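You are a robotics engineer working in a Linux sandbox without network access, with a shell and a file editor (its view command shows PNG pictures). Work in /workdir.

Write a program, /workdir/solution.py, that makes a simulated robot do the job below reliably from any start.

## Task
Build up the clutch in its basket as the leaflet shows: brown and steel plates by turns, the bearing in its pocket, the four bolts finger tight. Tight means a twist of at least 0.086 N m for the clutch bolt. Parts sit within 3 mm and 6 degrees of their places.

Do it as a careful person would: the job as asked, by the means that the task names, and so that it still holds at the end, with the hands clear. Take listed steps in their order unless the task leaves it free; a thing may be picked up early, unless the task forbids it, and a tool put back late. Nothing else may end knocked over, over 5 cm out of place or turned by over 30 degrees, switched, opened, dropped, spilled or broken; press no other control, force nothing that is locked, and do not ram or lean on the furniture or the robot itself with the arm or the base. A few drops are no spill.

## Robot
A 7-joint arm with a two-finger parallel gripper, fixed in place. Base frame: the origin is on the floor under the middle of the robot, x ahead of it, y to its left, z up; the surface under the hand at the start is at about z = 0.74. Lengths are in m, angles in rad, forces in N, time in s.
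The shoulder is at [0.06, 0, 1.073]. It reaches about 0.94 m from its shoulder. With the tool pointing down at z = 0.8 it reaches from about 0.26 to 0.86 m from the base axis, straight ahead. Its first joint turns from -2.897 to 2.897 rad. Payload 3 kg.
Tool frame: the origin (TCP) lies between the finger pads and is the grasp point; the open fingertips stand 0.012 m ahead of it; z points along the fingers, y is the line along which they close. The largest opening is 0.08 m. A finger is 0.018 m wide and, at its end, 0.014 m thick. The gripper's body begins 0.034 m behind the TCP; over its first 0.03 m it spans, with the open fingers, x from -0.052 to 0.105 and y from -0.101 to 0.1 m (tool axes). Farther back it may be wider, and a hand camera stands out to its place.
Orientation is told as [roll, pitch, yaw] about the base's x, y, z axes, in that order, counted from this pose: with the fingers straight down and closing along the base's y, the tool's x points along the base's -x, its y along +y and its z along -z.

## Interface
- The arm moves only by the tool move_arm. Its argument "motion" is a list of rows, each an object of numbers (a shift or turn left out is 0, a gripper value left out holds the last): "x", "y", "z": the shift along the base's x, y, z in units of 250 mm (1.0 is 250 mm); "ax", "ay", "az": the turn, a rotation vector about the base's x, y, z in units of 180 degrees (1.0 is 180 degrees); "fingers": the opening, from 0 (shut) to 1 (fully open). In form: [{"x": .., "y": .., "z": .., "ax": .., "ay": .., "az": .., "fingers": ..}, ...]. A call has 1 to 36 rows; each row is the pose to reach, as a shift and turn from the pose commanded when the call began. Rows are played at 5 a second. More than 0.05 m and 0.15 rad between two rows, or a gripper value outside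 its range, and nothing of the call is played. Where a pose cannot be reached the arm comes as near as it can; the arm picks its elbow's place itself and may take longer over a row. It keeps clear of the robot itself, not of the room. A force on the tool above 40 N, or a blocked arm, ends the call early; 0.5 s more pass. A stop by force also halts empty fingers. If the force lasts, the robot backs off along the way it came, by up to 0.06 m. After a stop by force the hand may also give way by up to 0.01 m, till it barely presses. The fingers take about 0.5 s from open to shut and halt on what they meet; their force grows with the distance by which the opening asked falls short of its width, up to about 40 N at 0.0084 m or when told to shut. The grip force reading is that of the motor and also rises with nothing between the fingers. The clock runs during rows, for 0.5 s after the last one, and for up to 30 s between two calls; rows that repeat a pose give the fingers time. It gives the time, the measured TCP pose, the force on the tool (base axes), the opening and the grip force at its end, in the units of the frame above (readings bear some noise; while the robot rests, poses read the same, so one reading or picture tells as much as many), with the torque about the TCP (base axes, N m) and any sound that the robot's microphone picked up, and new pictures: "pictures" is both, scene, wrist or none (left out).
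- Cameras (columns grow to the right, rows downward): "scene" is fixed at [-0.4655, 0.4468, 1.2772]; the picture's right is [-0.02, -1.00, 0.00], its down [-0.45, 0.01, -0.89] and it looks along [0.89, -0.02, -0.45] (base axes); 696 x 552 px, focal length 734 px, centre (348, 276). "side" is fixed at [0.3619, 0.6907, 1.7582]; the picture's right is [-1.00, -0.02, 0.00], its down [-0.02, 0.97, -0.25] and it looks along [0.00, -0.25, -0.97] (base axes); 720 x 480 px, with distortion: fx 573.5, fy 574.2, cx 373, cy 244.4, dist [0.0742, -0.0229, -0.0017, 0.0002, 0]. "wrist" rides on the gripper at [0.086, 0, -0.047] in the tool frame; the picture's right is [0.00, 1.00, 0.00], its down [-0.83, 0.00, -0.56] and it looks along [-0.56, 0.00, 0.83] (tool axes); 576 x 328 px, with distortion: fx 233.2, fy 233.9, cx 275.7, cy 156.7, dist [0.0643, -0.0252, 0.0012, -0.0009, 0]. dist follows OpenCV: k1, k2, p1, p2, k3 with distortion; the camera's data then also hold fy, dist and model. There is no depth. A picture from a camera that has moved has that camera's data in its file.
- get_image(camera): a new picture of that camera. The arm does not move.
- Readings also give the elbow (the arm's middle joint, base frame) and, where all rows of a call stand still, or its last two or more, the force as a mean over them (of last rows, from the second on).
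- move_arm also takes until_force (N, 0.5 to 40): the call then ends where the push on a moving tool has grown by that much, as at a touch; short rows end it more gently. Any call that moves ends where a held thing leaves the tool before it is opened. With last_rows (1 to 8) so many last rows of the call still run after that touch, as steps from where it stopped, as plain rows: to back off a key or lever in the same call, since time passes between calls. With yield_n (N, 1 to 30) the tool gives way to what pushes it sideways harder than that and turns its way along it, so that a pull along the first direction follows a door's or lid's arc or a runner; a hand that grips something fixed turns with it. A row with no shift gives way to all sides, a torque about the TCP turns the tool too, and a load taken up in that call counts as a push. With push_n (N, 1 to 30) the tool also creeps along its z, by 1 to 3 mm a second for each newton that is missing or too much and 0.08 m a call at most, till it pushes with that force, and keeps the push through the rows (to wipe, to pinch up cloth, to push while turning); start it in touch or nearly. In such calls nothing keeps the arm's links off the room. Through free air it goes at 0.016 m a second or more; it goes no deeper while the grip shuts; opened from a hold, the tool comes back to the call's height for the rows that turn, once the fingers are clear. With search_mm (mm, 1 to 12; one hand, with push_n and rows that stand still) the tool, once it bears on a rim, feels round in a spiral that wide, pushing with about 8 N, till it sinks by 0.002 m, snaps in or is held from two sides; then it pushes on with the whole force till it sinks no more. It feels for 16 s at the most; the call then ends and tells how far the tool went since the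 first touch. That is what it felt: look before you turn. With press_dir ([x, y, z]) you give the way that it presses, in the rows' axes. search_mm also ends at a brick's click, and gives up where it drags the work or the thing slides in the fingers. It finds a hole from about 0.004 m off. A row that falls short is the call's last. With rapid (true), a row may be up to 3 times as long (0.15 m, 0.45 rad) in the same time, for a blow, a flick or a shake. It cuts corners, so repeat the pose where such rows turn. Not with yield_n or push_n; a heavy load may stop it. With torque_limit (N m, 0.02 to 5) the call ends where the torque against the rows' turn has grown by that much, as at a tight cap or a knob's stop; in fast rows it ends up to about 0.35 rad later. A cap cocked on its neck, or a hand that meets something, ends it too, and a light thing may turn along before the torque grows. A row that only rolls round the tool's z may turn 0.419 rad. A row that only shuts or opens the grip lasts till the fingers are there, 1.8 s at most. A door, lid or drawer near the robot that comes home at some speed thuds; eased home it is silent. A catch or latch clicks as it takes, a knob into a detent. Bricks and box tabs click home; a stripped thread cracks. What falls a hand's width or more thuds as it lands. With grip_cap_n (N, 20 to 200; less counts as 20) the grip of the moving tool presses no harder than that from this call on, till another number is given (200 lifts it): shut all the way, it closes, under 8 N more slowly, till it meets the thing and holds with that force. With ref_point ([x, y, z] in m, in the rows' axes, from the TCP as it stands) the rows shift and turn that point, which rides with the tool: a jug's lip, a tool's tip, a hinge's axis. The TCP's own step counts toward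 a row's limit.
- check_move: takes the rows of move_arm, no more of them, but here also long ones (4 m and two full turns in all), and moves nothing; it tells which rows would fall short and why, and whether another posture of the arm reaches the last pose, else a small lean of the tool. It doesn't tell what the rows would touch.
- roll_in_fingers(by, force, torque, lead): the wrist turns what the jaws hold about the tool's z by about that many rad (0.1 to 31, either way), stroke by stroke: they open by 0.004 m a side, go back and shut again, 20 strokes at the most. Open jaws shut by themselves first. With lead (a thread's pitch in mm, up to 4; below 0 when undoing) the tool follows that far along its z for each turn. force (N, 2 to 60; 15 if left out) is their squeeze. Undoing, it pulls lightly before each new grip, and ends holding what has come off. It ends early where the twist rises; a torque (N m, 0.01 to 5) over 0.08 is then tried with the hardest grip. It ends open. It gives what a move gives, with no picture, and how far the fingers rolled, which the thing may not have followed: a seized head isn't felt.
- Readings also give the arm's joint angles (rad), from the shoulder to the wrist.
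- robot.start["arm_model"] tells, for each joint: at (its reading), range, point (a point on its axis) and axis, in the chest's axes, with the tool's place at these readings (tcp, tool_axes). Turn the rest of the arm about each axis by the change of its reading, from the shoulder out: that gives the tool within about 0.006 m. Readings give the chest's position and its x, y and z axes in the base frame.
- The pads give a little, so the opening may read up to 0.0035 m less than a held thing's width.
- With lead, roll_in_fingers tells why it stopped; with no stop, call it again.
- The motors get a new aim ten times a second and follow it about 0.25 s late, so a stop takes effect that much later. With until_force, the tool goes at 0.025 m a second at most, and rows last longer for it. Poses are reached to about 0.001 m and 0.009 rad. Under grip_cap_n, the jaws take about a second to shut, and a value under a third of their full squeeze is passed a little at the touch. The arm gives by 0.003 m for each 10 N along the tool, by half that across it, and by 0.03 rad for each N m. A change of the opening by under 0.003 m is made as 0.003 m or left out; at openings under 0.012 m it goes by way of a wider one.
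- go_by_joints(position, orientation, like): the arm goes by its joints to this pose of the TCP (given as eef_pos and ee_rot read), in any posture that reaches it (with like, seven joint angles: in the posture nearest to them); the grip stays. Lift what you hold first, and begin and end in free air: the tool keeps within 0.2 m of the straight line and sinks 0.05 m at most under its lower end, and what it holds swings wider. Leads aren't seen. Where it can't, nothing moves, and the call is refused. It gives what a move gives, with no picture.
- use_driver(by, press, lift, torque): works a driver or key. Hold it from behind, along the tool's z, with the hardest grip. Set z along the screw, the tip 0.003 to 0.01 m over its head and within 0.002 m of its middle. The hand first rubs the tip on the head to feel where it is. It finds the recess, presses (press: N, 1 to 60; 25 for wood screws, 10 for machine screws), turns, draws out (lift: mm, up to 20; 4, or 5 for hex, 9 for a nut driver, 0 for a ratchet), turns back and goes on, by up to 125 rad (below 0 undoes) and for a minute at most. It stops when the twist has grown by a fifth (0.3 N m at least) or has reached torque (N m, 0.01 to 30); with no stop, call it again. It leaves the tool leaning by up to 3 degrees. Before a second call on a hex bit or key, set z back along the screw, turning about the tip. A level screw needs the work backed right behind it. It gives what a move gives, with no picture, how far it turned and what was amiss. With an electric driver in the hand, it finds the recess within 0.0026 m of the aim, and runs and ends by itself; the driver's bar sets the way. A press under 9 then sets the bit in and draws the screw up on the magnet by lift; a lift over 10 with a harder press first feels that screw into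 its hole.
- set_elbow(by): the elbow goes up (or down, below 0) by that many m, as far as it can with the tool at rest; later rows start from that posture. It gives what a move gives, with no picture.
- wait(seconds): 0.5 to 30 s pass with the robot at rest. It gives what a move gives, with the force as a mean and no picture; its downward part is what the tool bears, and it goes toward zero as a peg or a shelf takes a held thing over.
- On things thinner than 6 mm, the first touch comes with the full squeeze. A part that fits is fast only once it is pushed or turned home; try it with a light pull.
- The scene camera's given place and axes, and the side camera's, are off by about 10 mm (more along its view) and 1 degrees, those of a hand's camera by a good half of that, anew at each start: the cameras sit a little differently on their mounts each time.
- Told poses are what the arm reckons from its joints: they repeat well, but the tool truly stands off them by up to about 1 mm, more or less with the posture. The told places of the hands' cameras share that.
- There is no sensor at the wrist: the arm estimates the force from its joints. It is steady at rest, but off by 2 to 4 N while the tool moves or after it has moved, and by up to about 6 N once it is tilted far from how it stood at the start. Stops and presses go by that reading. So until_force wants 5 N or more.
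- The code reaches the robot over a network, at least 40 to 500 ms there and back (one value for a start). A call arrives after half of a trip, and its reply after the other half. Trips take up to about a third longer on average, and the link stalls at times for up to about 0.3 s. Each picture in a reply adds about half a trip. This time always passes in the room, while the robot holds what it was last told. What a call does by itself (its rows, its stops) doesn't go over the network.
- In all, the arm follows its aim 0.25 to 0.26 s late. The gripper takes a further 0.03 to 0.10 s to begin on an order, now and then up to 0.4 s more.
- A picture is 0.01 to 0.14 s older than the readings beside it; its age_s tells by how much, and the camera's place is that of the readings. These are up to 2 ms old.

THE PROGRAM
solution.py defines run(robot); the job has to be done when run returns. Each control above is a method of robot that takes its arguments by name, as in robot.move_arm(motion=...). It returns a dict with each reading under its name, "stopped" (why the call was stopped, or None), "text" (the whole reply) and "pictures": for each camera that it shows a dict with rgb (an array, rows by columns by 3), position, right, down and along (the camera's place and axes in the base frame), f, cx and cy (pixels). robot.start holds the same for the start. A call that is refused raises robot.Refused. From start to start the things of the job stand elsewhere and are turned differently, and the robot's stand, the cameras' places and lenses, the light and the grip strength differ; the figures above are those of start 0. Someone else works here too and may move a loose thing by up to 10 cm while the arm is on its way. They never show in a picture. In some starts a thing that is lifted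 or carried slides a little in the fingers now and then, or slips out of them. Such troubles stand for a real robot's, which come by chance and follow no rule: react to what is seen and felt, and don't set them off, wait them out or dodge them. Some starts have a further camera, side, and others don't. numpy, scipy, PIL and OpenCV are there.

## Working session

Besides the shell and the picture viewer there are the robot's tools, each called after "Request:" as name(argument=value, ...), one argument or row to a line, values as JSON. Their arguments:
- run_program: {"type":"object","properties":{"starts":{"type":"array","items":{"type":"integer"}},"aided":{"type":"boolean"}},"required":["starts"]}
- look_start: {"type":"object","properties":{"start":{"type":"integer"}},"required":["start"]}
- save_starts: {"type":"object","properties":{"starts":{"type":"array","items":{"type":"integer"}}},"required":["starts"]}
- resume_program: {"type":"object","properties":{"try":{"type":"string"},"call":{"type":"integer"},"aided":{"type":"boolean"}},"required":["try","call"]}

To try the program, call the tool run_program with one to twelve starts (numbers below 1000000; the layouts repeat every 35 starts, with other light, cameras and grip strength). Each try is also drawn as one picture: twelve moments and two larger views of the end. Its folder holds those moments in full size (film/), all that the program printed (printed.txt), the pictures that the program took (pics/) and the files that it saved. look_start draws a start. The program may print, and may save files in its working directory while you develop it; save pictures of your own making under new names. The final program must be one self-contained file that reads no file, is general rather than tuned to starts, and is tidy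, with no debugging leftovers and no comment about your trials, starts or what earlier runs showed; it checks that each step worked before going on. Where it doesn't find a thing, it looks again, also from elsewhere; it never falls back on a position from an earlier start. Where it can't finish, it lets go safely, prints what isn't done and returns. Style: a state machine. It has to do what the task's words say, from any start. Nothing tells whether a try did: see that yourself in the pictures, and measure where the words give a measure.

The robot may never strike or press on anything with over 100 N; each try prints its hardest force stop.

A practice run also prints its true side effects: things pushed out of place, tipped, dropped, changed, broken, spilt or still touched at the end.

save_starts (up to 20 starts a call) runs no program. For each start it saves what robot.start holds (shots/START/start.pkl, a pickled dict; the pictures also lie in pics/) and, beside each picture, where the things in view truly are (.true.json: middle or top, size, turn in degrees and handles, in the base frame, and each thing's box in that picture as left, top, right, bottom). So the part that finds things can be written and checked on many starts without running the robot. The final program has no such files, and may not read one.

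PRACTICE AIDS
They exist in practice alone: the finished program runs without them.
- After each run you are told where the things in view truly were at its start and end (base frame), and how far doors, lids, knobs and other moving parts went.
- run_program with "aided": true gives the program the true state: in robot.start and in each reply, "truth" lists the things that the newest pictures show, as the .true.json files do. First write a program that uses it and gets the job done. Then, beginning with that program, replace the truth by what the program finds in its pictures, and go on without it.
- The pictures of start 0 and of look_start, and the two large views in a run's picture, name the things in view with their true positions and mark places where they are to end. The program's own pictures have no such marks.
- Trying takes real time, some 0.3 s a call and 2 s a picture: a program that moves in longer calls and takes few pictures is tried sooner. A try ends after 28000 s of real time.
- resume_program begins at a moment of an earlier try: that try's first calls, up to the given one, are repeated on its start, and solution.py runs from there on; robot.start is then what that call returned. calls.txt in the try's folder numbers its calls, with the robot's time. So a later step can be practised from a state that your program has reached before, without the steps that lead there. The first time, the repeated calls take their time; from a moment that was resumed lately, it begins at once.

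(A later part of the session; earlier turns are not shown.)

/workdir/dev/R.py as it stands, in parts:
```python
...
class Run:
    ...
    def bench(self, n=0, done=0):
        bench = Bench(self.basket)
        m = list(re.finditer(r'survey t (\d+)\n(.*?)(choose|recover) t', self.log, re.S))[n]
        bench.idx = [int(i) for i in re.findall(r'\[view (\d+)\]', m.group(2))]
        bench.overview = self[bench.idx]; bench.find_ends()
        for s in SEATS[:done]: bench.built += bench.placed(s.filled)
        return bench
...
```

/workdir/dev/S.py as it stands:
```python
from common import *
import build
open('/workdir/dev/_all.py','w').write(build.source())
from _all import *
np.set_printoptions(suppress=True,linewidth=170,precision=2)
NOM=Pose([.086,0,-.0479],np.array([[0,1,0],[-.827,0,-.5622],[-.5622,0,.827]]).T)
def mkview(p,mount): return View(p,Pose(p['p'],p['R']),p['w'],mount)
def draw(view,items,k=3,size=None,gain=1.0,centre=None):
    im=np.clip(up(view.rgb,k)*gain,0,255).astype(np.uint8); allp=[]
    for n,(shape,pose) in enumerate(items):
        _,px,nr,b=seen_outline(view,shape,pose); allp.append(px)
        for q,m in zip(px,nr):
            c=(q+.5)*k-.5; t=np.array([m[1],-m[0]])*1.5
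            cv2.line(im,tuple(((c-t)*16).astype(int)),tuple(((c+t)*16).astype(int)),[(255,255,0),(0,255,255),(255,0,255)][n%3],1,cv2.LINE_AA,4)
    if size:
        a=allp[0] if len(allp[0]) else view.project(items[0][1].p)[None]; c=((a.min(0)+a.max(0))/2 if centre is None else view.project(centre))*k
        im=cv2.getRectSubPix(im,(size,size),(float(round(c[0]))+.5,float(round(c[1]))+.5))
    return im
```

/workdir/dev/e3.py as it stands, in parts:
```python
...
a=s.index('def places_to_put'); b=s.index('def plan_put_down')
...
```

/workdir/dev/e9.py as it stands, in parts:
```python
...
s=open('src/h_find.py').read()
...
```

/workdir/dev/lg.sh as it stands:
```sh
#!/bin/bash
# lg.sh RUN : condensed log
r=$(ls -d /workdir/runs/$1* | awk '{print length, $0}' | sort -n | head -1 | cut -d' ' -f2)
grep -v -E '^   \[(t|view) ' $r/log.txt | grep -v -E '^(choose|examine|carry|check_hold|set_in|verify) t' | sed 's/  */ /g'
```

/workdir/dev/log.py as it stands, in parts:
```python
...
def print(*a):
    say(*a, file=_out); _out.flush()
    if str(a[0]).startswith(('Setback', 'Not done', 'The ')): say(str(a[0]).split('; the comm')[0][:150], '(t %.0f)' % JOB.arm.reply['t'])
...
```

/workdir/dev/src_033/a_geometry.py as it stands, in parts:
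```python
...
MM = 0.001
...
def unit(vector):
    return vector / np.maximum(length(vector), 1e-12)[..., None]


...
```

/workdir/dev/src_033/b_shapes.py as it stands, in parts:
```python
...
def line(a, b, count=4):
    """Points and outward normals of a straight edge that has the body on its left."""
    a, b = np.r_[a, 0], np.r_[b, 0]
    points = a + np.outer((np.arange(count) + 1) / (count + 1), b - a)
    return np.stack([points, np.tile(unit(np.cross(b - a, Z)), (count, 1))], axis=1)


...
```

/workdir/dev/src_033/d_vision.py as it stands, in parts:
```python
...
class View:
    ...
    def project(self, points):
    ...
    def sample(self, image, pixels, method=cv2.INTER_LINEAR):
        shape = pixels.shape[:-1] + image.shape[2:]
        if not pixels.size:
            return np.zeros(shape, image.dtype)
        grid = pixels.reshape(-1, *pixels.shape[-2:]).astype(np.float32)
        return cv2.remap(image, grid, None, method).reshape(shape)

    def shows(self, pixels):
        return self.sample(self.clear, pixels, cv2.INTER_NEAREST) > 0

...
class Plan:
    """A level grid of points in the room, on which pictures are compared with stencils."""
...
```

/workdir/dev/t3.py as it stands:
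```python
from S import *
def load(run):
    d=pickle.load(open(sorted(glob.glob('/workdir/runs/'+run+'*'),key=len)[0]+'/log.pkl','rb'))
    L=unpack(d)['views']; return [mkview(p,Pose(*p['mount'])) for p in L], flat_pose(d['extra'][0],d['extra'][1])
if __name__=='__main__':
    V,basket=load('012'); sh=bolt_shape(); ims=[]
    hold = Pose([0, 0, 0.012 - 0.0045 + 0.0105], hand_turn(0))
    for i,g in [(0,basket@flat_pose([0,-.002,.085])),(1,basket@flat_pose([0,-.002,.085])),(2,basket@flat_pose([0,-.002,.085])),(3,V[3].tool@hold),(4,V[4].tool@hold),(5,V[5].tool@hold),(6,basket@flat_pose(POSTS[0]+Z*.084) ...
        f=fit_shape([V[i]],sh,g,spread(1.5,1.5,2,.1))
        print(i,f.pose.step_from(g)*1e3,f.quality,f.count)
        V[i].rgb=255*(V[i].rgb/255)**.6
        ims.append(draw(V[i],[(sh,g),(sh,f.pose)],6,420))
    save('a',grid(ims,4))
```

View /workdir/runs/033_start23/film.png

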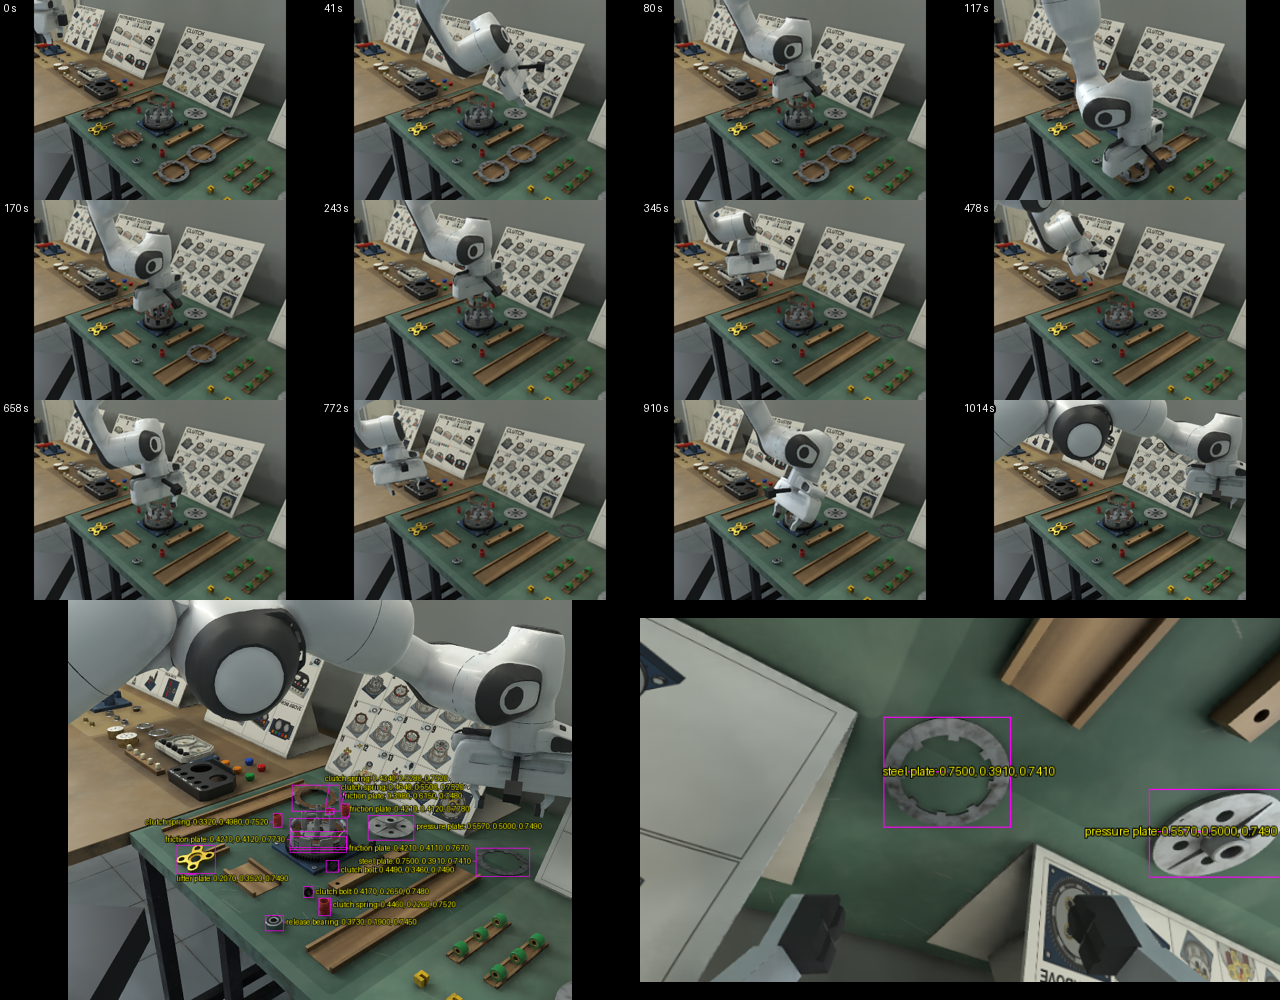

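```bash
cd /workdir/dev; cat top.py; cat > u9.py <<'EOF'
from R import *
ims=[]
for name in sys.argv[1:]:
    r=Run(name); b=r.bench(0); print(name,b.front,b.back)
    plan=Plan(r.basket,0.42,0.45,1.5*MM); tot=0;wt=1e-6
    for v in b.overview:
        px=v.project(plan.points); s=v.shows(px)*unit(v.camera.p-plan.points)[...,2]**16
        tot=tot+v.sample(v.rgb,px)*s[...,None]; wt=wt+s
    im=np.clip(tot/wt[...,None]*1.3,0,255).astype(np.uint8)[::-1,::-1].copy()
    for x in range(-400,401,100):
        cv2.line(im,(0,int((420-x)/1.5)),(im.shape[1],int((420-x)/1.5)),(255,255,0),1); cv2.line(im,(int((450-x)/1.5),0),(int((450-x)/1.5),im.shape[0]),(255,255,0),1)
    ims.append(im[:400])
cv2.imwrite('/workdir/v/a.png',np.vstack([np.hstack(ims[k:k+2]) for k in range(0,len(ims),2)])[...,::-1])
EOF
timeout 560 python3 u9.py 033_start23 033_start16 033_start19 033_start21 033_start22 033_start25
```

```text
# top.py RUN:nth_survey ... : top-down mosaic of surveys
from t3 import *
import re,sys
_c={}
def loadc(run):
    if run not in _c: _c[run]=load(run)
    return _c[run]
def survey_bench(run,n):
    V,basket=loadc(run); bench=Bench(basket)
    log=open('/workdir/runs/%s/log.txt'%run).read()
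    m=list(re.finditer(r'survey t (\d+)\n(.*?)(choose|recover) t',log,re.S))[n]
    idx=[int(i) for i in re.findall(r'\[view (\d+)\]',m.group(2))]
    bench.overview=[V[i] for i in idx]; bench.find_ends(); bench.idx=idx; return bench
def mosaic(bench,cell=1*MM):
    plan=Plan(bench.basket.shifted(Z*.008),.27,.3,cell); acc=0;W=0
    for v in bench.overview:
        px=v.project(plan.points); seen=v.shows(px)
        w=seen*(unit(v.camera.p-plan.points)[...,2].clip(0)**24)+1e-20
        acc=acc+v.sample(v.smooth,px)*w[...,None]*(95/np.exp(v.reference[1]));W=W+w
    return np.clip(acc/W[...,None],0,255).astype(np.uint8)[::-1,::-1].copy()
if __name__=='__main__':
    ims=[]
    for a in sys.argv[1:]:
        run,n=a.split(':'); b=survey_bench(run,int(n)); print(a,b.idx); im=mosaic(b); cv2.putText(im,a,(3,18),0,.6,(255,255,0),2); ims.append(im)
    save('a',grid(ims,min(3,len(ims))))
033_start23 -0.242 0.246
033_start16 -0.24 0.226
033_start19 -0.24 0.234
033_start21 -0.24 0.23600000000000002
033_start22 -0.24 0.24
033_start25 -0.24 0.244
```

View /workdir/v/a.png

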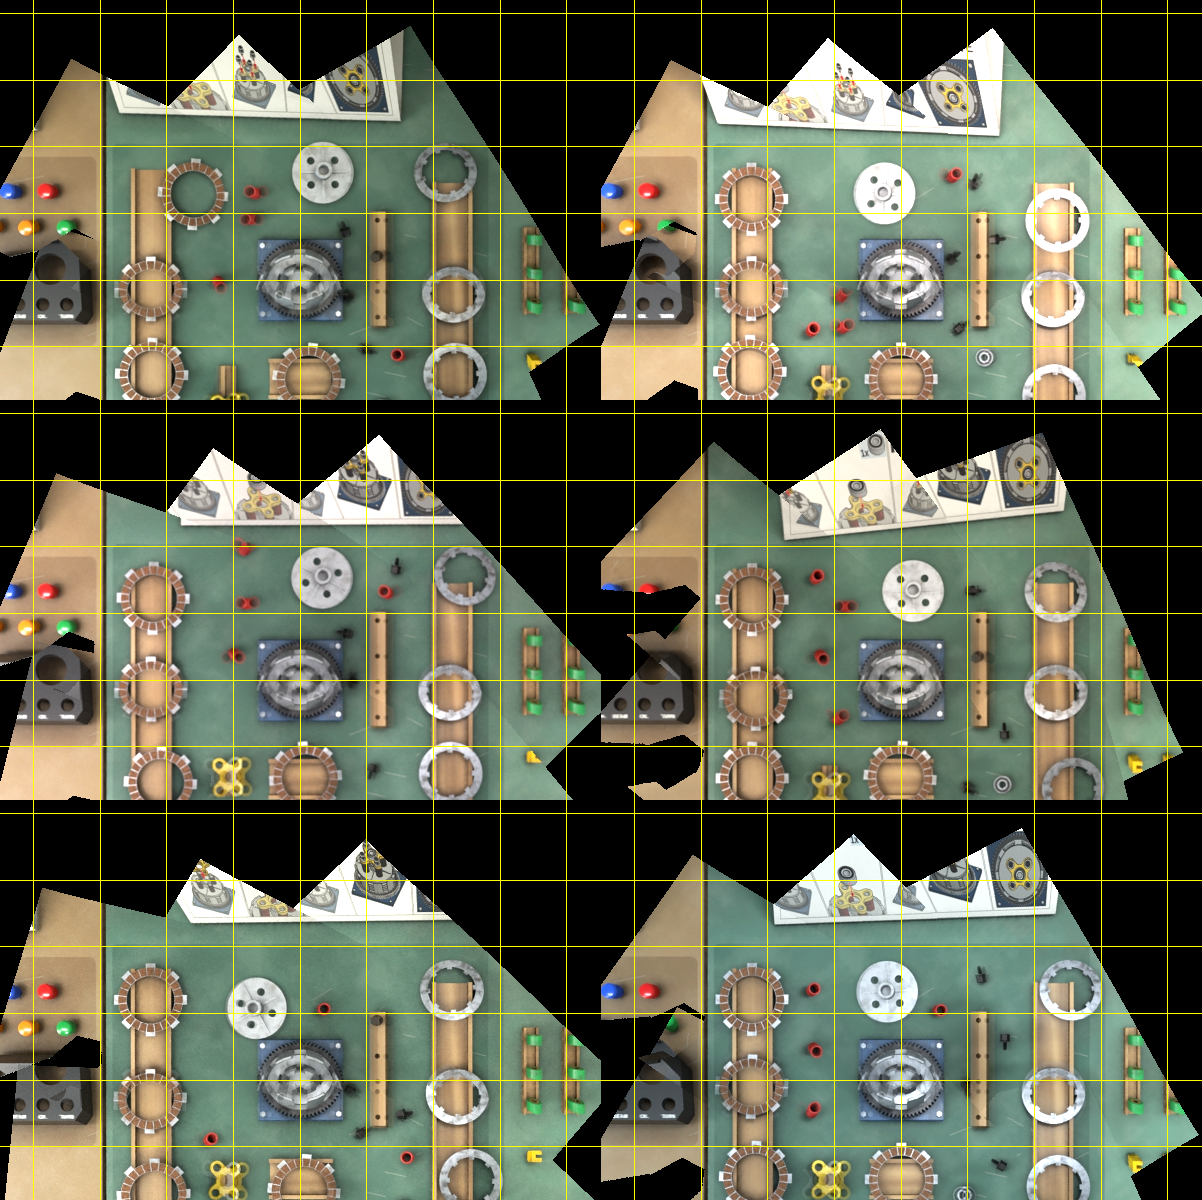

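```bash
cd /workdir/dev; for s in 22 25 17; do echo == $s; ./lg.sh 033_start$s | awk '/^DROP bolt/{on=1} on' | grep -v 'stroke\|tighten\|off by\|part at\|release at\|^pick\|^recover\|^plan\|run_down\|centre_bolt\|put_down\|TRUTH verify' | cut -c1-130 | head -62; done
```

```text
== 22
DROP bolt at 115 mm
Setback: dropped for a test
search_basket t 1652
 stray bolt q 0.57 n 238 at [-15.59 -76.3 7.43] tilt 101.4
 TRUTH search_basket clutch bolt [-16. -77. 8.] tilt 100
 grasp cost 4.92 own 1.87 final False twist 75 lean 20 r 542 yaw 87 room 25 obstruction 0.00 tips 1.5
 hover q 0.37 n 46 moved [-0.1 -0.31 -0.07 -0.08 0.06 2.14]
 measure bolt q 0.49 at [-120.66 -144.27 8.71] tilt 114.9
 grasp cost 3.27 own 0.17 final False twist 101 lean 10 r 426 yaw 107 room 21 obstruction 0.00 tips 1.5
 hover q 0.28 n 30 moved [ 0.09 -0.09 -0.01 0.02 0.11 0.45]
 measure bolt q 0.60 at [-70.91 131.88 7.41] tilt 101.1
 grasp cost 1.08 own 0.21 final True twist 118 lean 12 r 576 yaw 151 room 22 obstruction 0.00 tips 1.0
 hover q 0.29 n 52 moved [ 0.4 -0.51 -0.06 -0.05 0.07 -0.71]
DROP bolt at 118 mm
Setback: dropped for a test
search_basket t 1795
 stray bolt q 0.36 n 100 at [-46.46 -30.61 18.63] tilt 83.0
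Setback: the bolt cannot be reached
survey t 1845
 measure bolt q 0.51 at [ -53.15 -157.35 7.37] tilt 101.0
 measure bolt q 0.32 at [-98.13 232.87 7.38] tilt 101.0
 measure bolt q 0.52 at [-168.51 164.15 7.4 ] tilt 101.0
 measure bolt q 0.45 at [ 90.07 -120. 14.67] tilt 0.4
 measure bolt q 0.14 at [-48.52 298.88 7.4 ] tilt 101.0
 measure bolt q 0.10 at [ 10.77 303.41 12.13] tilt 103.3
 measure bolt q 0.13 at [-237.71 285.45 7.4 ] tilt 101.0
 measure bolt q 0.53 at [-168.64 164.56 6.6 ] tilt 109.1
 grasp cost 3.01 own 0.00 final False twist 49 lean 0 r 518 yaw 93 room 21 obstruction 0.00 tips 1.5
 hover q 0.40 n 41 moved [ 0.08 0.48 0.06 0.19 -0.1 -3.37]
 measure bolt q 0.65 at [-73.79 131.51 7.88] tilt 105.3
 grasp cost 3.13 own 0.00 final False twist 117 lean 0 r 571 yaw 151 room 21 obstruction 0.00 tips 1.5
 hover q 0.31 n 60 moved [ 0.32 0.32 -0.05 -0.13 0.09 -1.97]
 measure bolt q 0.48 at [-77.4 131.78 7.41] tilt 101.0
 grasp cost 1.11 own 0.21 final True twist 132 lean 12 r 572 yaw 166 room 22 obstruction 0.00 tips 1.0
 hover q 0.33 n 53 moved [ 0.07 0.1 0.02 -0.04 -0.11 -2.41]
 truly bolt off [-0.28 -0.34 0.51] tilt 1 thought 0
 truly bolt off [ 0.64 0.36 -0.21] tilt 0 thought 0
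 seated q 0.60 n 46 off [ 0.31 -0.01 0.74 0.17 0.48 -0. ]
 measure bolt q 0.54 at [ 90.15 -119.97 15.47] tilt 0.4
 grasp cost 0.05 own 0.00 final True twist 39 lean 0 r 639 yaw 45 room 22 obstruction 0.00 tips 21.8
 hover q 0.38 n 53 moved [-0.14 -0.85 -0.2 0.18 0.07 -0. ]
 seated q 0.58 n 43 off [-0.4 -0.5 -0.66 0.21 0.11 -0. ]
 measure bolt q 0.43 at [ -53.03 -157.11 7.39] tilt 101.0
 grasp cost 3.08 own 0.00 final False twist 91 lean 0 r 493 yaw 95 room 21 obstruction 0.00 tips 1.5
 hover q 0.28 n 48 moved [-0.66 -0.06 0.08 -0.34 -0.11 5.35]
 measure bolt q 0.66 at [-123.14 -110.8 7.84] tilt 106.5
 grasp cost 3.28 own 0.21 final False twist 87 lean 12 r 428 yaw 96 room 22 obstruction 0.00 tips 0.8
 hover q 0.33 n 55 moved [ 0.04 0.14 0.07 -0.16 -0.05 -1.71]
 measure bolt q 0.58 at [-122.21 -115.01 7.4 ] tilt 101.0
 grasp cost 2.53 own 0.21 final True twist 88 lean 12 r 429 yaw 96 room 22 obstruction 0.00 tips 1.0
 hover q 0.37 n 53 moved [-0.05 0.08 0.06 -0.14 -0.01 -2.72]
 seated q 0.63 n 44 off [ 0.16 -0.49 0.03 -0.12 -0.41 -0. ]
 measure bolt q 0.23 at [-94.69 235.83 7.4 ] tilt 101.0
Setback: the bolt is not where it was
survey t 2493
 measure bolt q 0.49 at [-98.46 233.5 8.11] tilt 86.2
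 measure bolt q 0.18 at [-238.91 -22.29 15.61] tilt 0.2
 measure bolt q 0.19 at [-238.23 -160.95 15.59] tilt 0.3
 measure bolt q 0.13 at [-237.43 -218.05 7.4 ] tilt 101.0
 measure bolt q 0.24 at [-228.39 285.72 12.66] tilt 97.9
 measure bolt q 0.16 at [-236.29 -75.67 7.4 ] tilt 101.0
 measure bolt q 0.26 at [-99.72 231.07 7.4 ] tilt 101.0
== 25
DROP bolt at 151 mm
Setback: dropped for a test
search_basket t 1484
 stray bolt q 0.55 n 253 at [-40.47 -78. 7.33] tilt 95.4
 TRUTH search_basket clutch bolt [-40. -77. 8.] tilt 101
 TRUTH search_basket clutch bolt [-11. -99. 8.] tilt 100
 grasp cost 3.67 own 0.57 final False twist 98 lean 10 r 612 yaw 90 room 21 obstruction 0.00 tips 1.5
 hover q 0.27 n 46 moved [ 0.1 -0.32 -0.06 -0.1 -0.1 -0.04]
 measure bolt q 0.57 at [-149.68 -128.99 7.74] tilt 107.9
 TRUTH examine clutch bolt [-11. -99. 8.] tilt 100
 grasp cost 3.05 own 0.00 final False twist 76 lean 0 r 515 yaw 60 room 21 obstruction 0.00 tips 1.5
 hover q 0.19 n 60 moved [-0.23 -0.26 -0.02 -0.03 0.13 -2.21]
 measure bolt q 0.37 at [-121.91 -141.44 7.4 ] tilt 101.0
 TRUTH examine clutch bolt [-11. -99. 8.] tilt 100
 grasp cost 1.07 own 0.21 final True twist 61 lean 12 r 541 yaw 44 room 22 obstruction 0.00 tips 1.0
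 hover q 0.23 n 52 moved [-0.07 -0.24 -0.06 0.05 -0. 0.04]
DROP bolt at 121 mm
Setback: dropped for a test
search_basket t 1600
 stray bolt q 0.43 n 264 at [-10.38 -99.13 7.95] tilt 94.9
 TRUTH search_basket clutch bolt [-11. -99. 8.] tilt 100
 grasp cost 4.48 own 1.38 final False twist 99 lean 0 r 644 yaw 89 room 30 obstruction 0.00 tips 1.5
 hover q 0.21 n 63 moved [-0.27 -0.39 -0.06 -0.26 0.11 -2.52]
 measure bolt q 0.55 at [-119.63 -147.14 7.39] tilt 101.0
 grasp cost 1.07 own 0.21 final True twist 60 lean 12 r 545 yaw 42 room 22 obstruction 0.00 tips 1.0
 hover q 0.24 n 52 moved [-0.07 -0.12 -0.02 -0.01 -0.02 0.54]
 truly bolt off [-0.3 0.92 0.09] tilt 1 thought 0
 truly bolt off [-0.88 0.82 -0.47] tilt 1 thought 0
 seated q 0.66 n 42 off [-0.56 -0.25 -0.69 0.14 0.03 0. ]
 measure bolt q 0.17 at [-44.06 -50.34 7.4 ] tilt 101.0
Setback: the bolt is not where it was
survey t 1810
 measure bolt q 0.39 at [-117.5 -94.48 12.39] tilt 111.2
 measure bolt q 0.51 at [ 58.88 -155.7 7.39] tilt 101.0
 measure bolt q 0.55 at [ 155.15 -120.04 7.41] tilt 101.0
 measure bolt q 0.27 at [-240.19 155.67 13.68] tilt 100.7
 measure bolt q 0.27 at [-240.19 155.67 13.68] tilt 100.7
 measure bolt q 0.17 at [-238.93 22.21 13.75] tilt 105.3
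 measure bolt q 0.17 at [-239.49 10.99 14.26] tilt 97.0
 measure bolt q 0.56 at [ 59.14 -155.63 7.4 ] tilt 101.0
 TRUTH examine clutch bolt [18. 19. 79.] tilt 0
 grasp cost 3.60 own 0.50 final False twist 103 lean 0 r 724 yaw 89 room 30 obstruction 0.00 tips 1.5
 hover q 0.34 n 65 moved [-0.33 0.1 0.05 0.35 -0.18 3.52]
Setback: the arm was stopped on its way: stopped in row 21: the held thing left the tool; the commanded pose is now the measured o
search_basket t 1868
 stray bolt q 0.54 n 92 at [-116.11 -94.68 8.11] tilt 44.9
 TRUTH search_basket clutch bolt [18. 19. 79.] tilt 0
 grasp cost 0.86 own 0.35 final True twist 40 lean 35 r 551 yaw 32 room 22 obstruction 0.00 tips 5.6
 hover q 0.20 n 55 moved [ 0. -0.84 -0.04 0.09 0.06 -0.52]
Setback: the fingers did not get a proper hold of the bolt
survey t 1927
 measure bolt q 0.25 at [-120.95 -94.16 7.41] tilt 101.0
 measure bolt q 0.58 at [ 155.41 -119.95 7.4 ] tilt 101.0
 measure bolt q 0.56 at [-227.19 -129.45 6.89] tilt 95.8
 measure bolt q 0.20 at [237.37 297.9 7.4 ] tilt 101.0
 measure bolt q 0.20 at [237.37 297.9 7.4 ] tilt 101.0
 measure bolt q 0.18 at [112.02 291.66 7.4 ] tilt 101.0
 measure bolt q 0.20 at [177.54 290.9 7.4 ] tilt 101.0
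 measure bolt q 0.58 at [ 156.34 -120.31 9.67] tilt 118.7
 TRUTH examine clutch bolt [18. 19. 79.] tilt 0
 grasp cost 3.23 own 0.17 final False twist 14 lean 10 r 807 yaw 5 room 21 obstruction 0.00 tips 1.5
 hover q 0.22 n 62 moved [-0.05 -0.06 -0.02 0.03 0. -0.2 ]
== 17
DROP bolt at 133 mm
Setback: dropped for a test
search_basket t 1709
 stray bolt q 0.62 n 231 at [ 42.27 -83.54 6.94] tilt 99.4
 TRUTH search_basket clutch bolt [ -3. -87. 8.] tilt 100
 grasp cost 4.38 own 1.33 final False twist 71 lean 20 r 590 yaw 76 room 30 obstruction 0.00 tips 1.5
 hover q 0.23 n 65 moved [-0.03 0.47 0.18 0.03 0.05 -1.43]
 measure bolt q 0.47 at [-60.85 135.65 7.4 ] tilt 101.0
 TRUTH examine clutch bolt [ -3. -87. 8.] tilt 100
 grasp cost 1.22 own 0.21 final True twist -58 lean 12 r 551 yaw -28 room 22 obstruction 0.00 tips 1.0
 hover q 0.49 n 51 moved [ 0.69 0.03 0.25 -0.06 0.44 -1.95]
DROP bolt at 30 mm
Setback: dropped for a test
search_basket t 1819
 stray bolt q 0.60 n 245 at [ -1.82 -85.82 7.08] tilt 98.5
 TRUTH search_basket clutch bolt [ -3. -87. 8.] tilt 100
 grasp cost 4.34 own 1.29 final False twist 76 lean 10 r 548 yaw 81 room 25 obstruction 0.00 tips 1.5
 hover q 0.34 n 48 moved [-0.55 -0.4 -0.01 -0.15 0. 0.67]
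 measure bolt q 0.55 at [-57.08 143.99 7.41] tilt 107.6
 grasp cost 3.12 own 0.00 final False twist 113 lean 0 r 561 yaw 143 room 21 obstruction 0.00 tips 1.5
 hover q 0.50 n 40 moved [-0.41 0.12 0.13 0.1 0.61 -3.19]
 measure bolt q 0.64 at [-67.33 137.77 7.5 ] tilt 106.9
 grasp cost 3.15 own 0.00 final False twist 130 lean 0 r 554 yaw 159 room 21 obstruction 0.00 tips 1.5
 hover q 0.28 n 60 moved [-0.14 -0.17 0.06 -0.17 -0.11 -3.51]
 measure bolt q 0.49 at [-56.95 131.28 7.41] tilt 101.0
 grasp cost 1.19 own 0.21 final True twist 130 lean 12 r 563 yaw 158 room 22 obstruction 0.00 tips 1.0
 hover q 0.33 n 52 moved [-0.04 -0.14 0.08 -0.05 -0.13 -2.82]
 truly bolt off [ 0.22 -0.49 -0.81] tilt 1 thought 0
 truly bolt off [ 0.03 0.47 -1.01] tilt 0 thought 0
 seated q 0.62 n 43 off [-0.41 -0.23 -0.71 0.14 0.02 -0. ]
Setback: the bolt is not where it was
survey t 2143
 measure bolt q 0.67 at [ 142.09 -112.1 7.36] tilt 101.0
 measure bolt q 0.62 at [-115.04 174.56 7.39] tilt 101.0
 measure bolt q 0.57 at [-134.86 162.32 8.34] tilt 104.2
 measure bolt q 0.24 at [-240.65 284.54 15.61] tilt 0.3
 measure bolt q 0.24 at [-240.62 146.56 15.57] tilt 0.2
 measure bolt q 0.22 at [-239.94 -46.36 15.54] tilt 0.1
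 measure bolt q 0.10 at [-238.99 -194.04 7.4 ] tilt 101.0
 measure bolt q 0.66 at [-115.35 174.76 8.5 ] tilt 107.8
 TRUTH examine clutch bolt [18. 18. 79.] tilt 0
 grasp cost 6.88 own 3.69 final False twist 99 lean 20 r 531 yaw 133 room 25 obstruction 0.10 tips 4.0
 hover q 0.35 n 64 moved [ 0.29 0.12 -0.02 -0.44 -0.06 -5.72]
Setback: the fingers missed the bolt
survey t 2209
 measure bolt q 0.58 at [ 142.34 -111.78 7.41] tilt 101.0
 measure bolt q 0.47 at [-137.1 163.09 7.41] tilt 101.0
 measure bolt q 0.50 at [-137.24 162.94 7.38] tilt 101.0
 measure bolt q 0.14 at [-237.52 286.64 7.4 ] tilt 101.0
 measure bolt q 0.20 at [-232.66 -104.96 15.5 ] tilt 0.0
 measure bolt q 0.19 at [ 68.27 291.7 7.4 ] tilt 101.0
 measure bolt q 0.18 at [-235.79 6.74 13.4 ] tilt 100.4
 measure bolt q 0.42 at [-137.41 162.54 7.39] tilt 101.0
 TRUTH examine clutch bolt [18. 18. 79.] tilt 0
 grasp cost 3.96 own 0.90 final False twist 8 lean 0 r 502 yaw 44 room 30 obstruction 0.00 tips 1.5
 hover q 0.35 n 64 moved [-0.44 0.7 0.11 -0. -0.19 -0.08]
 measure bolt q 0.43 at [-55.76 138.37 7.41] tilt 101.0
 TRUTH examine clutch bolt [18. 18. 79.] tilt 0
 grasp cost 1.22 own 0.21 final True twist -61 lean 12 r 557 yaw -31 room 22 obstruction 0.00 tips 1.0
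 hover q 0.57 n 51 moved [ 0.68 -0. 0.22 -0.13 0.39 0.84]
 truly bolt off [ 0.69 -0.23 -0.63] tilt 0 thought 0
 truly bolt off [ 1.07 0.03 -0.31] tilt 0 thought 0
```

```bash
cd /workdir/dev; for s in 22 25 17 21; do echo == $s; ./lg.sh 033_start$s | awk '/^Setback: no bolt/{on=1} on' | grep 'stray\|Setback\|grasp cost\|measure.*q 0.[3-9]' | cut -c1-110 | head -22; done
```

```text
== 22
Setback: no bolt is in sight
 stray bolt q 0.40 n 98 at [-0.7 -0.4 79.12] tilt 29.2
 grasp cost 4.35 own 3.17 final True twist 143 lean 16 r 580 yaw 161 room 22 obstruction 0.00 tips 86.3
Setback: the fingers missed the bolt
 measure bolt q 0.31 at [-100.29 232.55 11.6 ] tilt 93.6
Setback: no bolt is in sight
 stray bolt q 0.43 n 125 at [17.63 17.3 78.71] tilt 2.0
 grasp cost 0.05 own 0.00 final True twist 37 lean 2 r 598 yaw 57 room 22 obstruction 0.00 tips 84.3
Setback: the hand was stopped on its way up: stopped in row 4: the held thing left the tool; the commanded pos
 stray bolt q 0.46 n 94 at [17.98 17.52 78.49] tilt 3.4
 grasp cost 0.09 own 0.00 final True twist 10 lean 3 r 598 yaw 30 room 22 obstruction 0.00 tips 84.2
Setback: the hand was stopped on its way up: stopped in row 4: the held thing left the tool; the commanded pos
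 stray bolt q 0.38 n 105 at [-17.91 17.55 78.64] tilt 1.7
 grasp cost 0.13 own 0.00 final True twist 103 lean 2 r 566 yaw 124 room 22 obstruction 0.00 tips 84.4
Setback: the hand was stopped on its way up: stopped in row 4: the held thing left the tool; the commanded pos
 stray bolt q 0.42 n 87 at [-18.08 -19.24 78.46] tilt 9.2
 grasp cost 0.04 own 0.00 final True twist 42 lean 9 r 555 yaw 60 room 22 obstruction 0.00 tips 82.2
Setback: the hand was stopped on its way up: stopped in row 4: the held thing left the tool; the commanded pos
 stray bolt q 0.50 n 100 at [17.91 17.26 78.38] tilt 2.0
 grasp cost 0.29 own 0.00 final True twist 191 lean 2 r 599 yaw -149 room 22 obstruction 0.00 tips 84.0
Setback: the hand was stopped on its way up: stopped in row 4: the held thing left the tool; the commanded pos
 stray bolt q 0.37 n 75 at [ 3.87 -4.27 80.32] tilt 61.2
== 25
Setback: no bolt is in sight
 stray bolt q 0.43 n 99 at [-17.37 18.21 78.64] tilt 3.2
 grasp cost 0.16 own 0.00 final True twist -26 lean 3 r 627 yaw -25 room 22 obstruction 0.00 tips 83.7
Setback: the hand was stopped on its way up: stopped in row 4: the held thing left the tool; the commanded pos
 stray bolt q 0.38 n 69 at [ 0.1 1. 79.06] tilt 40.0
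 grasp cost 5.49 own 4.93 final True twist 82 lean 11 r 647 yaw 79 room 22 obstruction 0.00 tips 83.9
Setback: the fingers missed the bolt
Setback: no bolt is in sight
 stray bolt q 0.40 n 114 at [-17.87 -17.81 78.69] tilt 4.1
 grasp cost 0.04 own 0.00 final True twist 47 lean 4 r 629 yaw 44 room 22 obstruction 0.00 tips 84.3
Setback: the hand was stopped on its way up: stopped in row 4: the held thing left the tool; the commanded pos
 stray bolt q 0.39 n 94 at [-2.33 -1.62 81.6 ] tilt 53.4
Setback: the bolt cannot be reached
Setback: no bolt is in sight
 stray bolt q 0.39 n 113 at [-17.87 17.95 78.55] tilt 5.0
 grasp cost 0.17 own 0.00 final True twist 122 lean 5 r 628 yaw 123 room 22 obstruction 0.00 tips 84.2
Setback: the hand was stopped on its way up: stopped in row 4: the held thing left the tool; the commanded pos
 stray bolt q 0.49 n 97 at [-0.06 0.94 79.12] tilt 29.6
 grasp cost 3.50 own 2.93 final True twist 89 lean 9 r 646 yaw 87 room 22 obstruction 0.00 tips 86.7
Setback: the fingers missed the bolt
 measure bolt q 0.32 at [-115.39 -98.54 11.41] tilt 103.1
 measure bolt q 0.38 at [-116.42 -93.89 15.29] tilt 0.4
== 17
Setback: no bolt is in sight
 stray bolt q 0.48 n 94 at [18.25 18.45 78.52] tilt 6.2
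 grasp cost 0.04 own 0.00 final True twist 43 lean 6 r 583 yaw 59 room 22 obstruction 0.00 tips 83.9
Setback: the hand was stopped on its way up: stopped in row 4: the held thing left the tool; the commanded pos
 stray bolt q 0.47 n 95 at [18.41 17.98 78.55] tilt 5.7
 grasp cost 0.08 own 0.00 final True twist 17 lean 6 r 583 yaw 32 room 22 obstruction 0.00 tips 83.7
Setback: the hand was stopped on its way up: stopped in row 4: the held thing left the tool; the commanded pos
 stray bolt q 0.41 n 103 at [-17.84 17.83 78.9 ] tilt 4.1
 grasp cost 0.14 own 0.00 final True twist 104 lean 4 r 550 yaw 120 room 22 obstruction 0.00 tips 84.3
Setback: the hand was stopped on its way up: stopped in row 4: the held thing left the tool; the commanded pos
 stray bolt q 0.38 n 122 at [18.04 17.51 78.79] tilt 3.0
 grasp cost 0.30 own 0.00 final True twist 196 lean 3 r 583 yaw -148 room 22 obstruction 0.00 tips 83.9
Setback: the hand was stopped on its way up: stopped in row 4: the held thing left the tool; the commanded pos
 stray bolt q 0.36 n 75 at [-17.2 -19.82 78.32] tilt 14.1
 grasp cost 0.05 own 0.00 final True twist 51 lean 14 r 541 yaw 63 room 22 obstruction 0.00 tips 79.2
Setback: the hand was stopped on its way up: stopped in row 3: the held thing left the tool; the commanded pos
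 stray bolt q 0.49 n 94 at [18.5 18.46 78.59] tilt 9.4
 grasp cost 1.20 own 0.70 final True twist 45 lean 29 r 581 yaw 61 room 22 obstruction 0.00 tips 82.9
Setback: the hand was stopped on its way up: stopped in row 4: the held thing left the tool; the commanded pos
 stray bolt q 0.45 n 107 at [17.95 17.62 78.72] tilt 3.3
 grasp cost 0.78 own 0.70 final True twist 0 lean 3 r 583 yaw 16 room 22 obstruction 0.00 tips 85.9
Setback: the hand was stopped on its way up: stopped in row 4: the held thing left the tool; the commanded pos
== 21
Setback: no bolt is in sight
 stray bolt q 0.35 n 69 at [ 5.26 -2.51 77.96] tilt 26.7
 grasp cost 5.63 own 4.93 final True twist -65 lean 12 r 657 yaw -74 room 22 obstruction 0.00 tips 86.5
Setback: the fingers missed the bolt
Setback: no bolt is in sight
 stray bolt q 0.39 n 100 at [-18.03 17.35 78.33] tilt 3.8
 grasp cost 0.15 own 0.00 final True twist -22 lean 4 r 636 yaw -31 room 22 obstruction 0.00 tips 84.1
Setback: the hand was stopped on its way up: stopped in row 3: the held thing left the tool; the commanded pos
 stray bolt q 0.35 n 75 at [-19.59 -17.53 77.56] tilt 10.0
 grasp cost 0.04 own 0.00 final True twist 42 lean 10 r 643 yaw 31 room 22 obstruction 0.00 tips 79.6
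Setback: the bolt is not under the hand
Setback: no bolt is in sight
 stray bolt q 0.42 n 69 at [ 1.84 -5.31 79.95] tilt 49.2
Setback: the bolt cannot be reached
Setback: no bolt is in sight
 stray bolt q 0.34 n 111 at [-17.92 16.85 78.7 ] tilt 2.4
 grasp cost 0.18 own 0.00 final True twist 128 lean 2 r 636 yaw 119 room 22 obstruction 0.00 tips 84.3
Setback: the hand was stopped on its way up: stopped in row 4: the held thing left the tool; the commanded pos
 stray bolt q 0.39 n 71 at [20.24 16.98 77.7 ] tilt 15.9
 grasp cost 0.05 own 0.00 final True twist 39 lean 16 r 668 yaw 32 room 22 obstruction 0.00 tips 78.0
Setback: the hand was stopped on its way up: stopped in row 4: the held thing left the tool; the commanded pos
 stray bolt q 0.46 n 69 at [ 2.23 -5.27 79.63] tilt 48.5
```

```bash
cd /workdir/dev; cat show.py; for s in 22 25 17; do grep -n -B3 'measure bolt q.*at \[ *-\(9[0-9]\|1[0-3][0-9]\)\.[0-9]* *\(23[0-9]\|-9[0-9]\|17[0-9]\)\.' /workdir/runs/033_start$s/log.txt | grep 'view\|measure' | tr '\n' ' ' | sed 's/  */ /g' | cut -c1-1300; echo; done
```

```text
# show.py RUN:view:x,y,z ... : crops round a point of the basket's frame
from R import *
ims=[]; c={}
for a in sys.argv[1:]:
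    run,idx,p=a.split(':'); r=c.setdefault(run,None) or Run(run); c[run]=r
    for i in idx.split(','):
        v=r[int(i)]; P=r.basket(np.array(list(map(float,p.split(','))))*MM); d=length(v.camera.p-P)
        k=3.6*d/0.15; im=np.clip(up(v.rgb,k)*min(1.6,100/np.exp(v.reference[1])),0,255).astype(np.uint8); q=v.project(P[None])[0]*k
        im=cv2.getRectSubPix(im,(560,480),(float(q[0]),float(q[1]))); im=cv2.resize(im,(420,360),interpolation=cv2.INTER_AREA)
        cv2.putText(im,run[9:]+' #'+i,(3,18),0,.6,(255,255,0),2); ims.append(im)
save('a',grid(ims,min(4,len(ims))))
1244- [view 239] 1246- measure bolt q 0.51 at [ -53.15 -157.35 7.37] tilt 101.0 1247: measure bolt q 0.32 at [-98.13 232.87 7.38] tilt 101.0 1595- [view 269] 1597- [view 270] 1598: measure bolt q 0.23 at [-94.69 235.83 7.4 ] tilt 101.0 1614- [view 276] 1616: measure bolt q 0.49 at [-98.46 233.5 8.11] tilt 86.2 1624- [view 277] 1626- [view 278] 1627: measure bolt q 0.26 at [-99.72 231.07 7.4 ] tilt 101.0 1656- [view 290] 1658: measure bolt q 0.31 at [-101.05 231.71 15.85] tilt 89.6 1760- [view 322] 1762: measure bolt q 0.31 at [-100.29 232.55 11.6 ] tilt 93.6 1944- [view 369] 1946: measure bolt q 0.28 at [-106.4 235.51 11.27] tilt 103.5 

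1434- [view 276] 1436: measure bolt q 0.39 at [-117.5 -94.48 12.39] tilt 111.2 1517- [view 297] 1519: measure bolt q 0.25 at [-120.95 -94.16 7.41] tilt 101.0 1828- [view 339] 1830: measure bolt q 0.27 at [-115.25 -97.84 7.43] tilt 101.0 1995- [view 386] 1997: measure bolt q 0.32 at [-115.39 -98.54 11.41] tilt 103.1 2006- [view 387] 2008- [view 388] 2009: measure bolt q 0.38 at [-116.42 -93.89 15.29] tilt 0.4 

1380- [view 257] 1382- measure bolt q 0.67 at [ 142.09 -112.1 7.36] tilt 101.0 1383: measure bolt q 0.62 at [-115.04 174.56 7.39] tilt 101.0 1391- [view 258] 1393- [view 259] 1394: measure bolt q 0.66 at [-115.35 174.76 8.5 ] tilt 107.8 1935- [view 355] 1937: measure bolt q 0.64 at [-127.31 179.63 7.37] tilt 101.1 1946- [view 356] 1948- [view 357] 1949: measure bolt q 0.49 at [-127.16 179.54 7.42] tilt 101.0 
```

```bash
cd /workdir/dev; timeout 500 python3 show.py 033_start22:269,270,277,278:-100,233,8 033_start25:387,388:-117,-94,10 033_start17:258,259:-115,175,8
```

```text
(no output)
```

View /workdir/v/a.png

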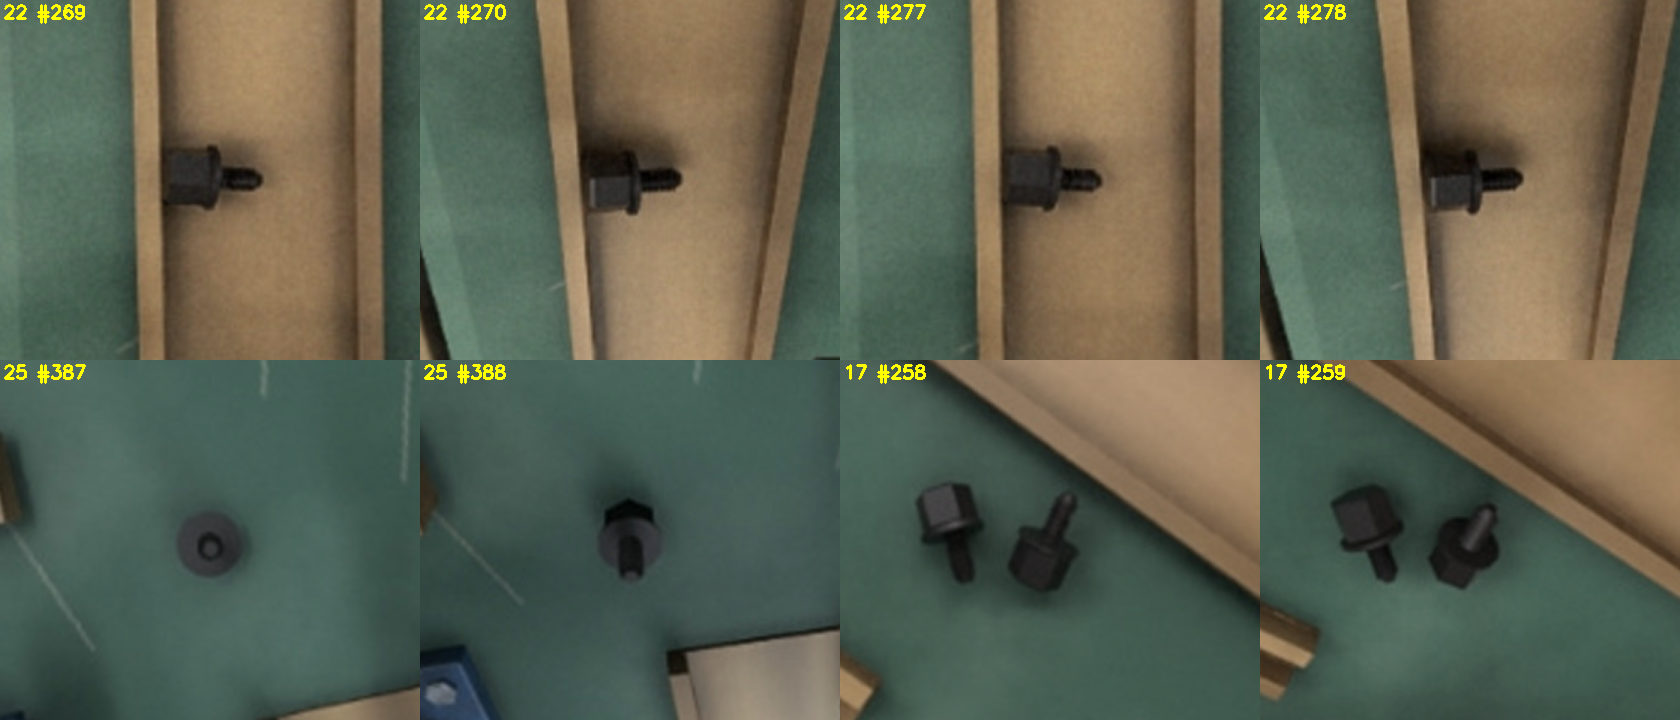

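```bash
cd /workdir/dev; for s in 16 17; do grep -n 'stopped' /workdir/runs/033_start$s/log.txt | grep -v 'left the tool\|touch\|had grown' | cut -c1-330 | head -5; done; grep -h -o 'stopped in row [0-9]*: [a-z ]*' /workdir/runs/033_*/log.txt | sed 's/row [0-9]*//' | sort | uniq -c
```

```text
184:   [t 209.0 real 175 n17 p [492.9 552.  813.8] err [ 0.  -0.4 16.9  0.   2.8  0. ] F [-1.2, 1.1, 0.6, 0.12] w 35.7 g 0 stopped in row 12: the force on the tool changed by as much as was asked; the commanded pose now lies on the row's line, as far along as the tool got {'stopped in row 12': "the force on the tool changed by a
284:   [t 338.6 real 284 n17 p [493.  552.1 814.8] err [-0.1  0.1 18.3  0.7  0.7 -0. ] F [-0.5, 1.3, 1.2, 0.12] w 35.7 g 0 stopped in row 12: the force on the tool changed by as much as was asked; the commanded pose now lies on the row's line, as far along as the tool got {'stopped in row 12': "the force on the tool changed by a
796:   [t 943.5 real 766 n2 p [399.6 496.9 765.5] err [ 0.3  0.3  1.6  4.1  0.1 -1.8] F [1.3, 0.7, -1.3, 0.11] w 6.6 g 0 stopped in row 1: the force on the tool passed its limit at 40 N (the readings are from after the stop); the commanded pose is now the measured one {'stopped in row 1': 'the force on the tool passed its limit 
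1261:   [t 1595.7 real 1296 n10 p [492.5 576.7 842.9] err [-0.4  0.4  4.4 -0.   0.   0.3] F [-0.5, 1.3, 0.8, 0.19] w 10.8 g 32 stopped in row 9: the force on the tool changed by as much as was asked; the commanded pose now lies on the row's line, as far along as the tool got {'stopped in row 9': "the force on the tool changed by
1370:   [t 1764.3 real 1598 n11 p [492.5 526.2 843.8] err [-0.7  0.4  6.   0.   0.   0. ] F [0.6, 2.1, 0.2, 0.15] w 12.0 g 32 stopped in row 9: the force on the tool changed by as much as was asked; the commanded pose now lies on the row's line, as far along as the tool got {'stopped in row 9': "the force on the tool changed by 
306:   [t 413.3 real 307 n17 p [350.8 482.5 827. ] err [ 0.6  1.  31.2 -2.1 -0.7 -0. ] F [-0.4, 2.9, 0.4, -0.03] w 36.0 g 0 stopped in row 7: the force on the tool changed by as much as was asked; the commanded pose now lies on the row's line, as far along as the tool got {'stopped in row 7': "the force on the tool changed by as
1314:   [t 2037.7 real 1441 n11 p [350.  506.6 843.4] err [ 0.6 -0.6  5.9  0.   0.   0. ] F [1.1, 2.4, -0.6, -0.08] w 12.2 g 36 stopped in row 9: the force on the tool changed by as much as was asked; the commanded pose now lies on the row's line, as far along as the tool got {'stopped in row 9': "the force on the tool changed b
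1512:   [t 2380.5 real 1959 n10 p [350.  456.8 842.8] err [ 0.2 -0.1  4.1  0.5 -1.9  0. ] F [-0.2, 0.9, -1.1, 0.01] w 12.2 g 36 stopped in row 8: the force on the tool changed by as much as was asked; the commanded pose now lies on the row's line, as far along as the tool got {'stopped in row 8': "the force on the tool changed b
1529:   [t 2412.8 real 2090 n11 p [350.5 457.  838.5] err [    0.6     0.6     1.1    21.2     8.9 -3140.5] F [0.1, 0.4, -0.1, -0.32] w 11.2 g 36 stopped in row 1: the force on the tool passed its limit at 40 N (the readings are from after the stop); the commanded pose is now the measured one {'stopped in row 1': 'the force on t
1622:   [t 2570.1 real 2488 n11 p [324.8 482.2 843.6] err [-0.5  0.3  5.5 -1.9 -0.5  0. ] F [0.0, 1.3, -0.8, 0.21] w 12.2 g 36 stopped in row 9: the force on the tool changed by as much as was asked; the commanded pose now lies on the row's line, as far along as the tool got {'stopped in row 9': "the force on the tool changed by
      8 stopped in : it sank and bears again
     43 stopped in : the force on the tool changed by as much as was asked
      2 stopped in : the force on the tool passed its limit at 
     52 stopped in : the held thing left the tool
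```

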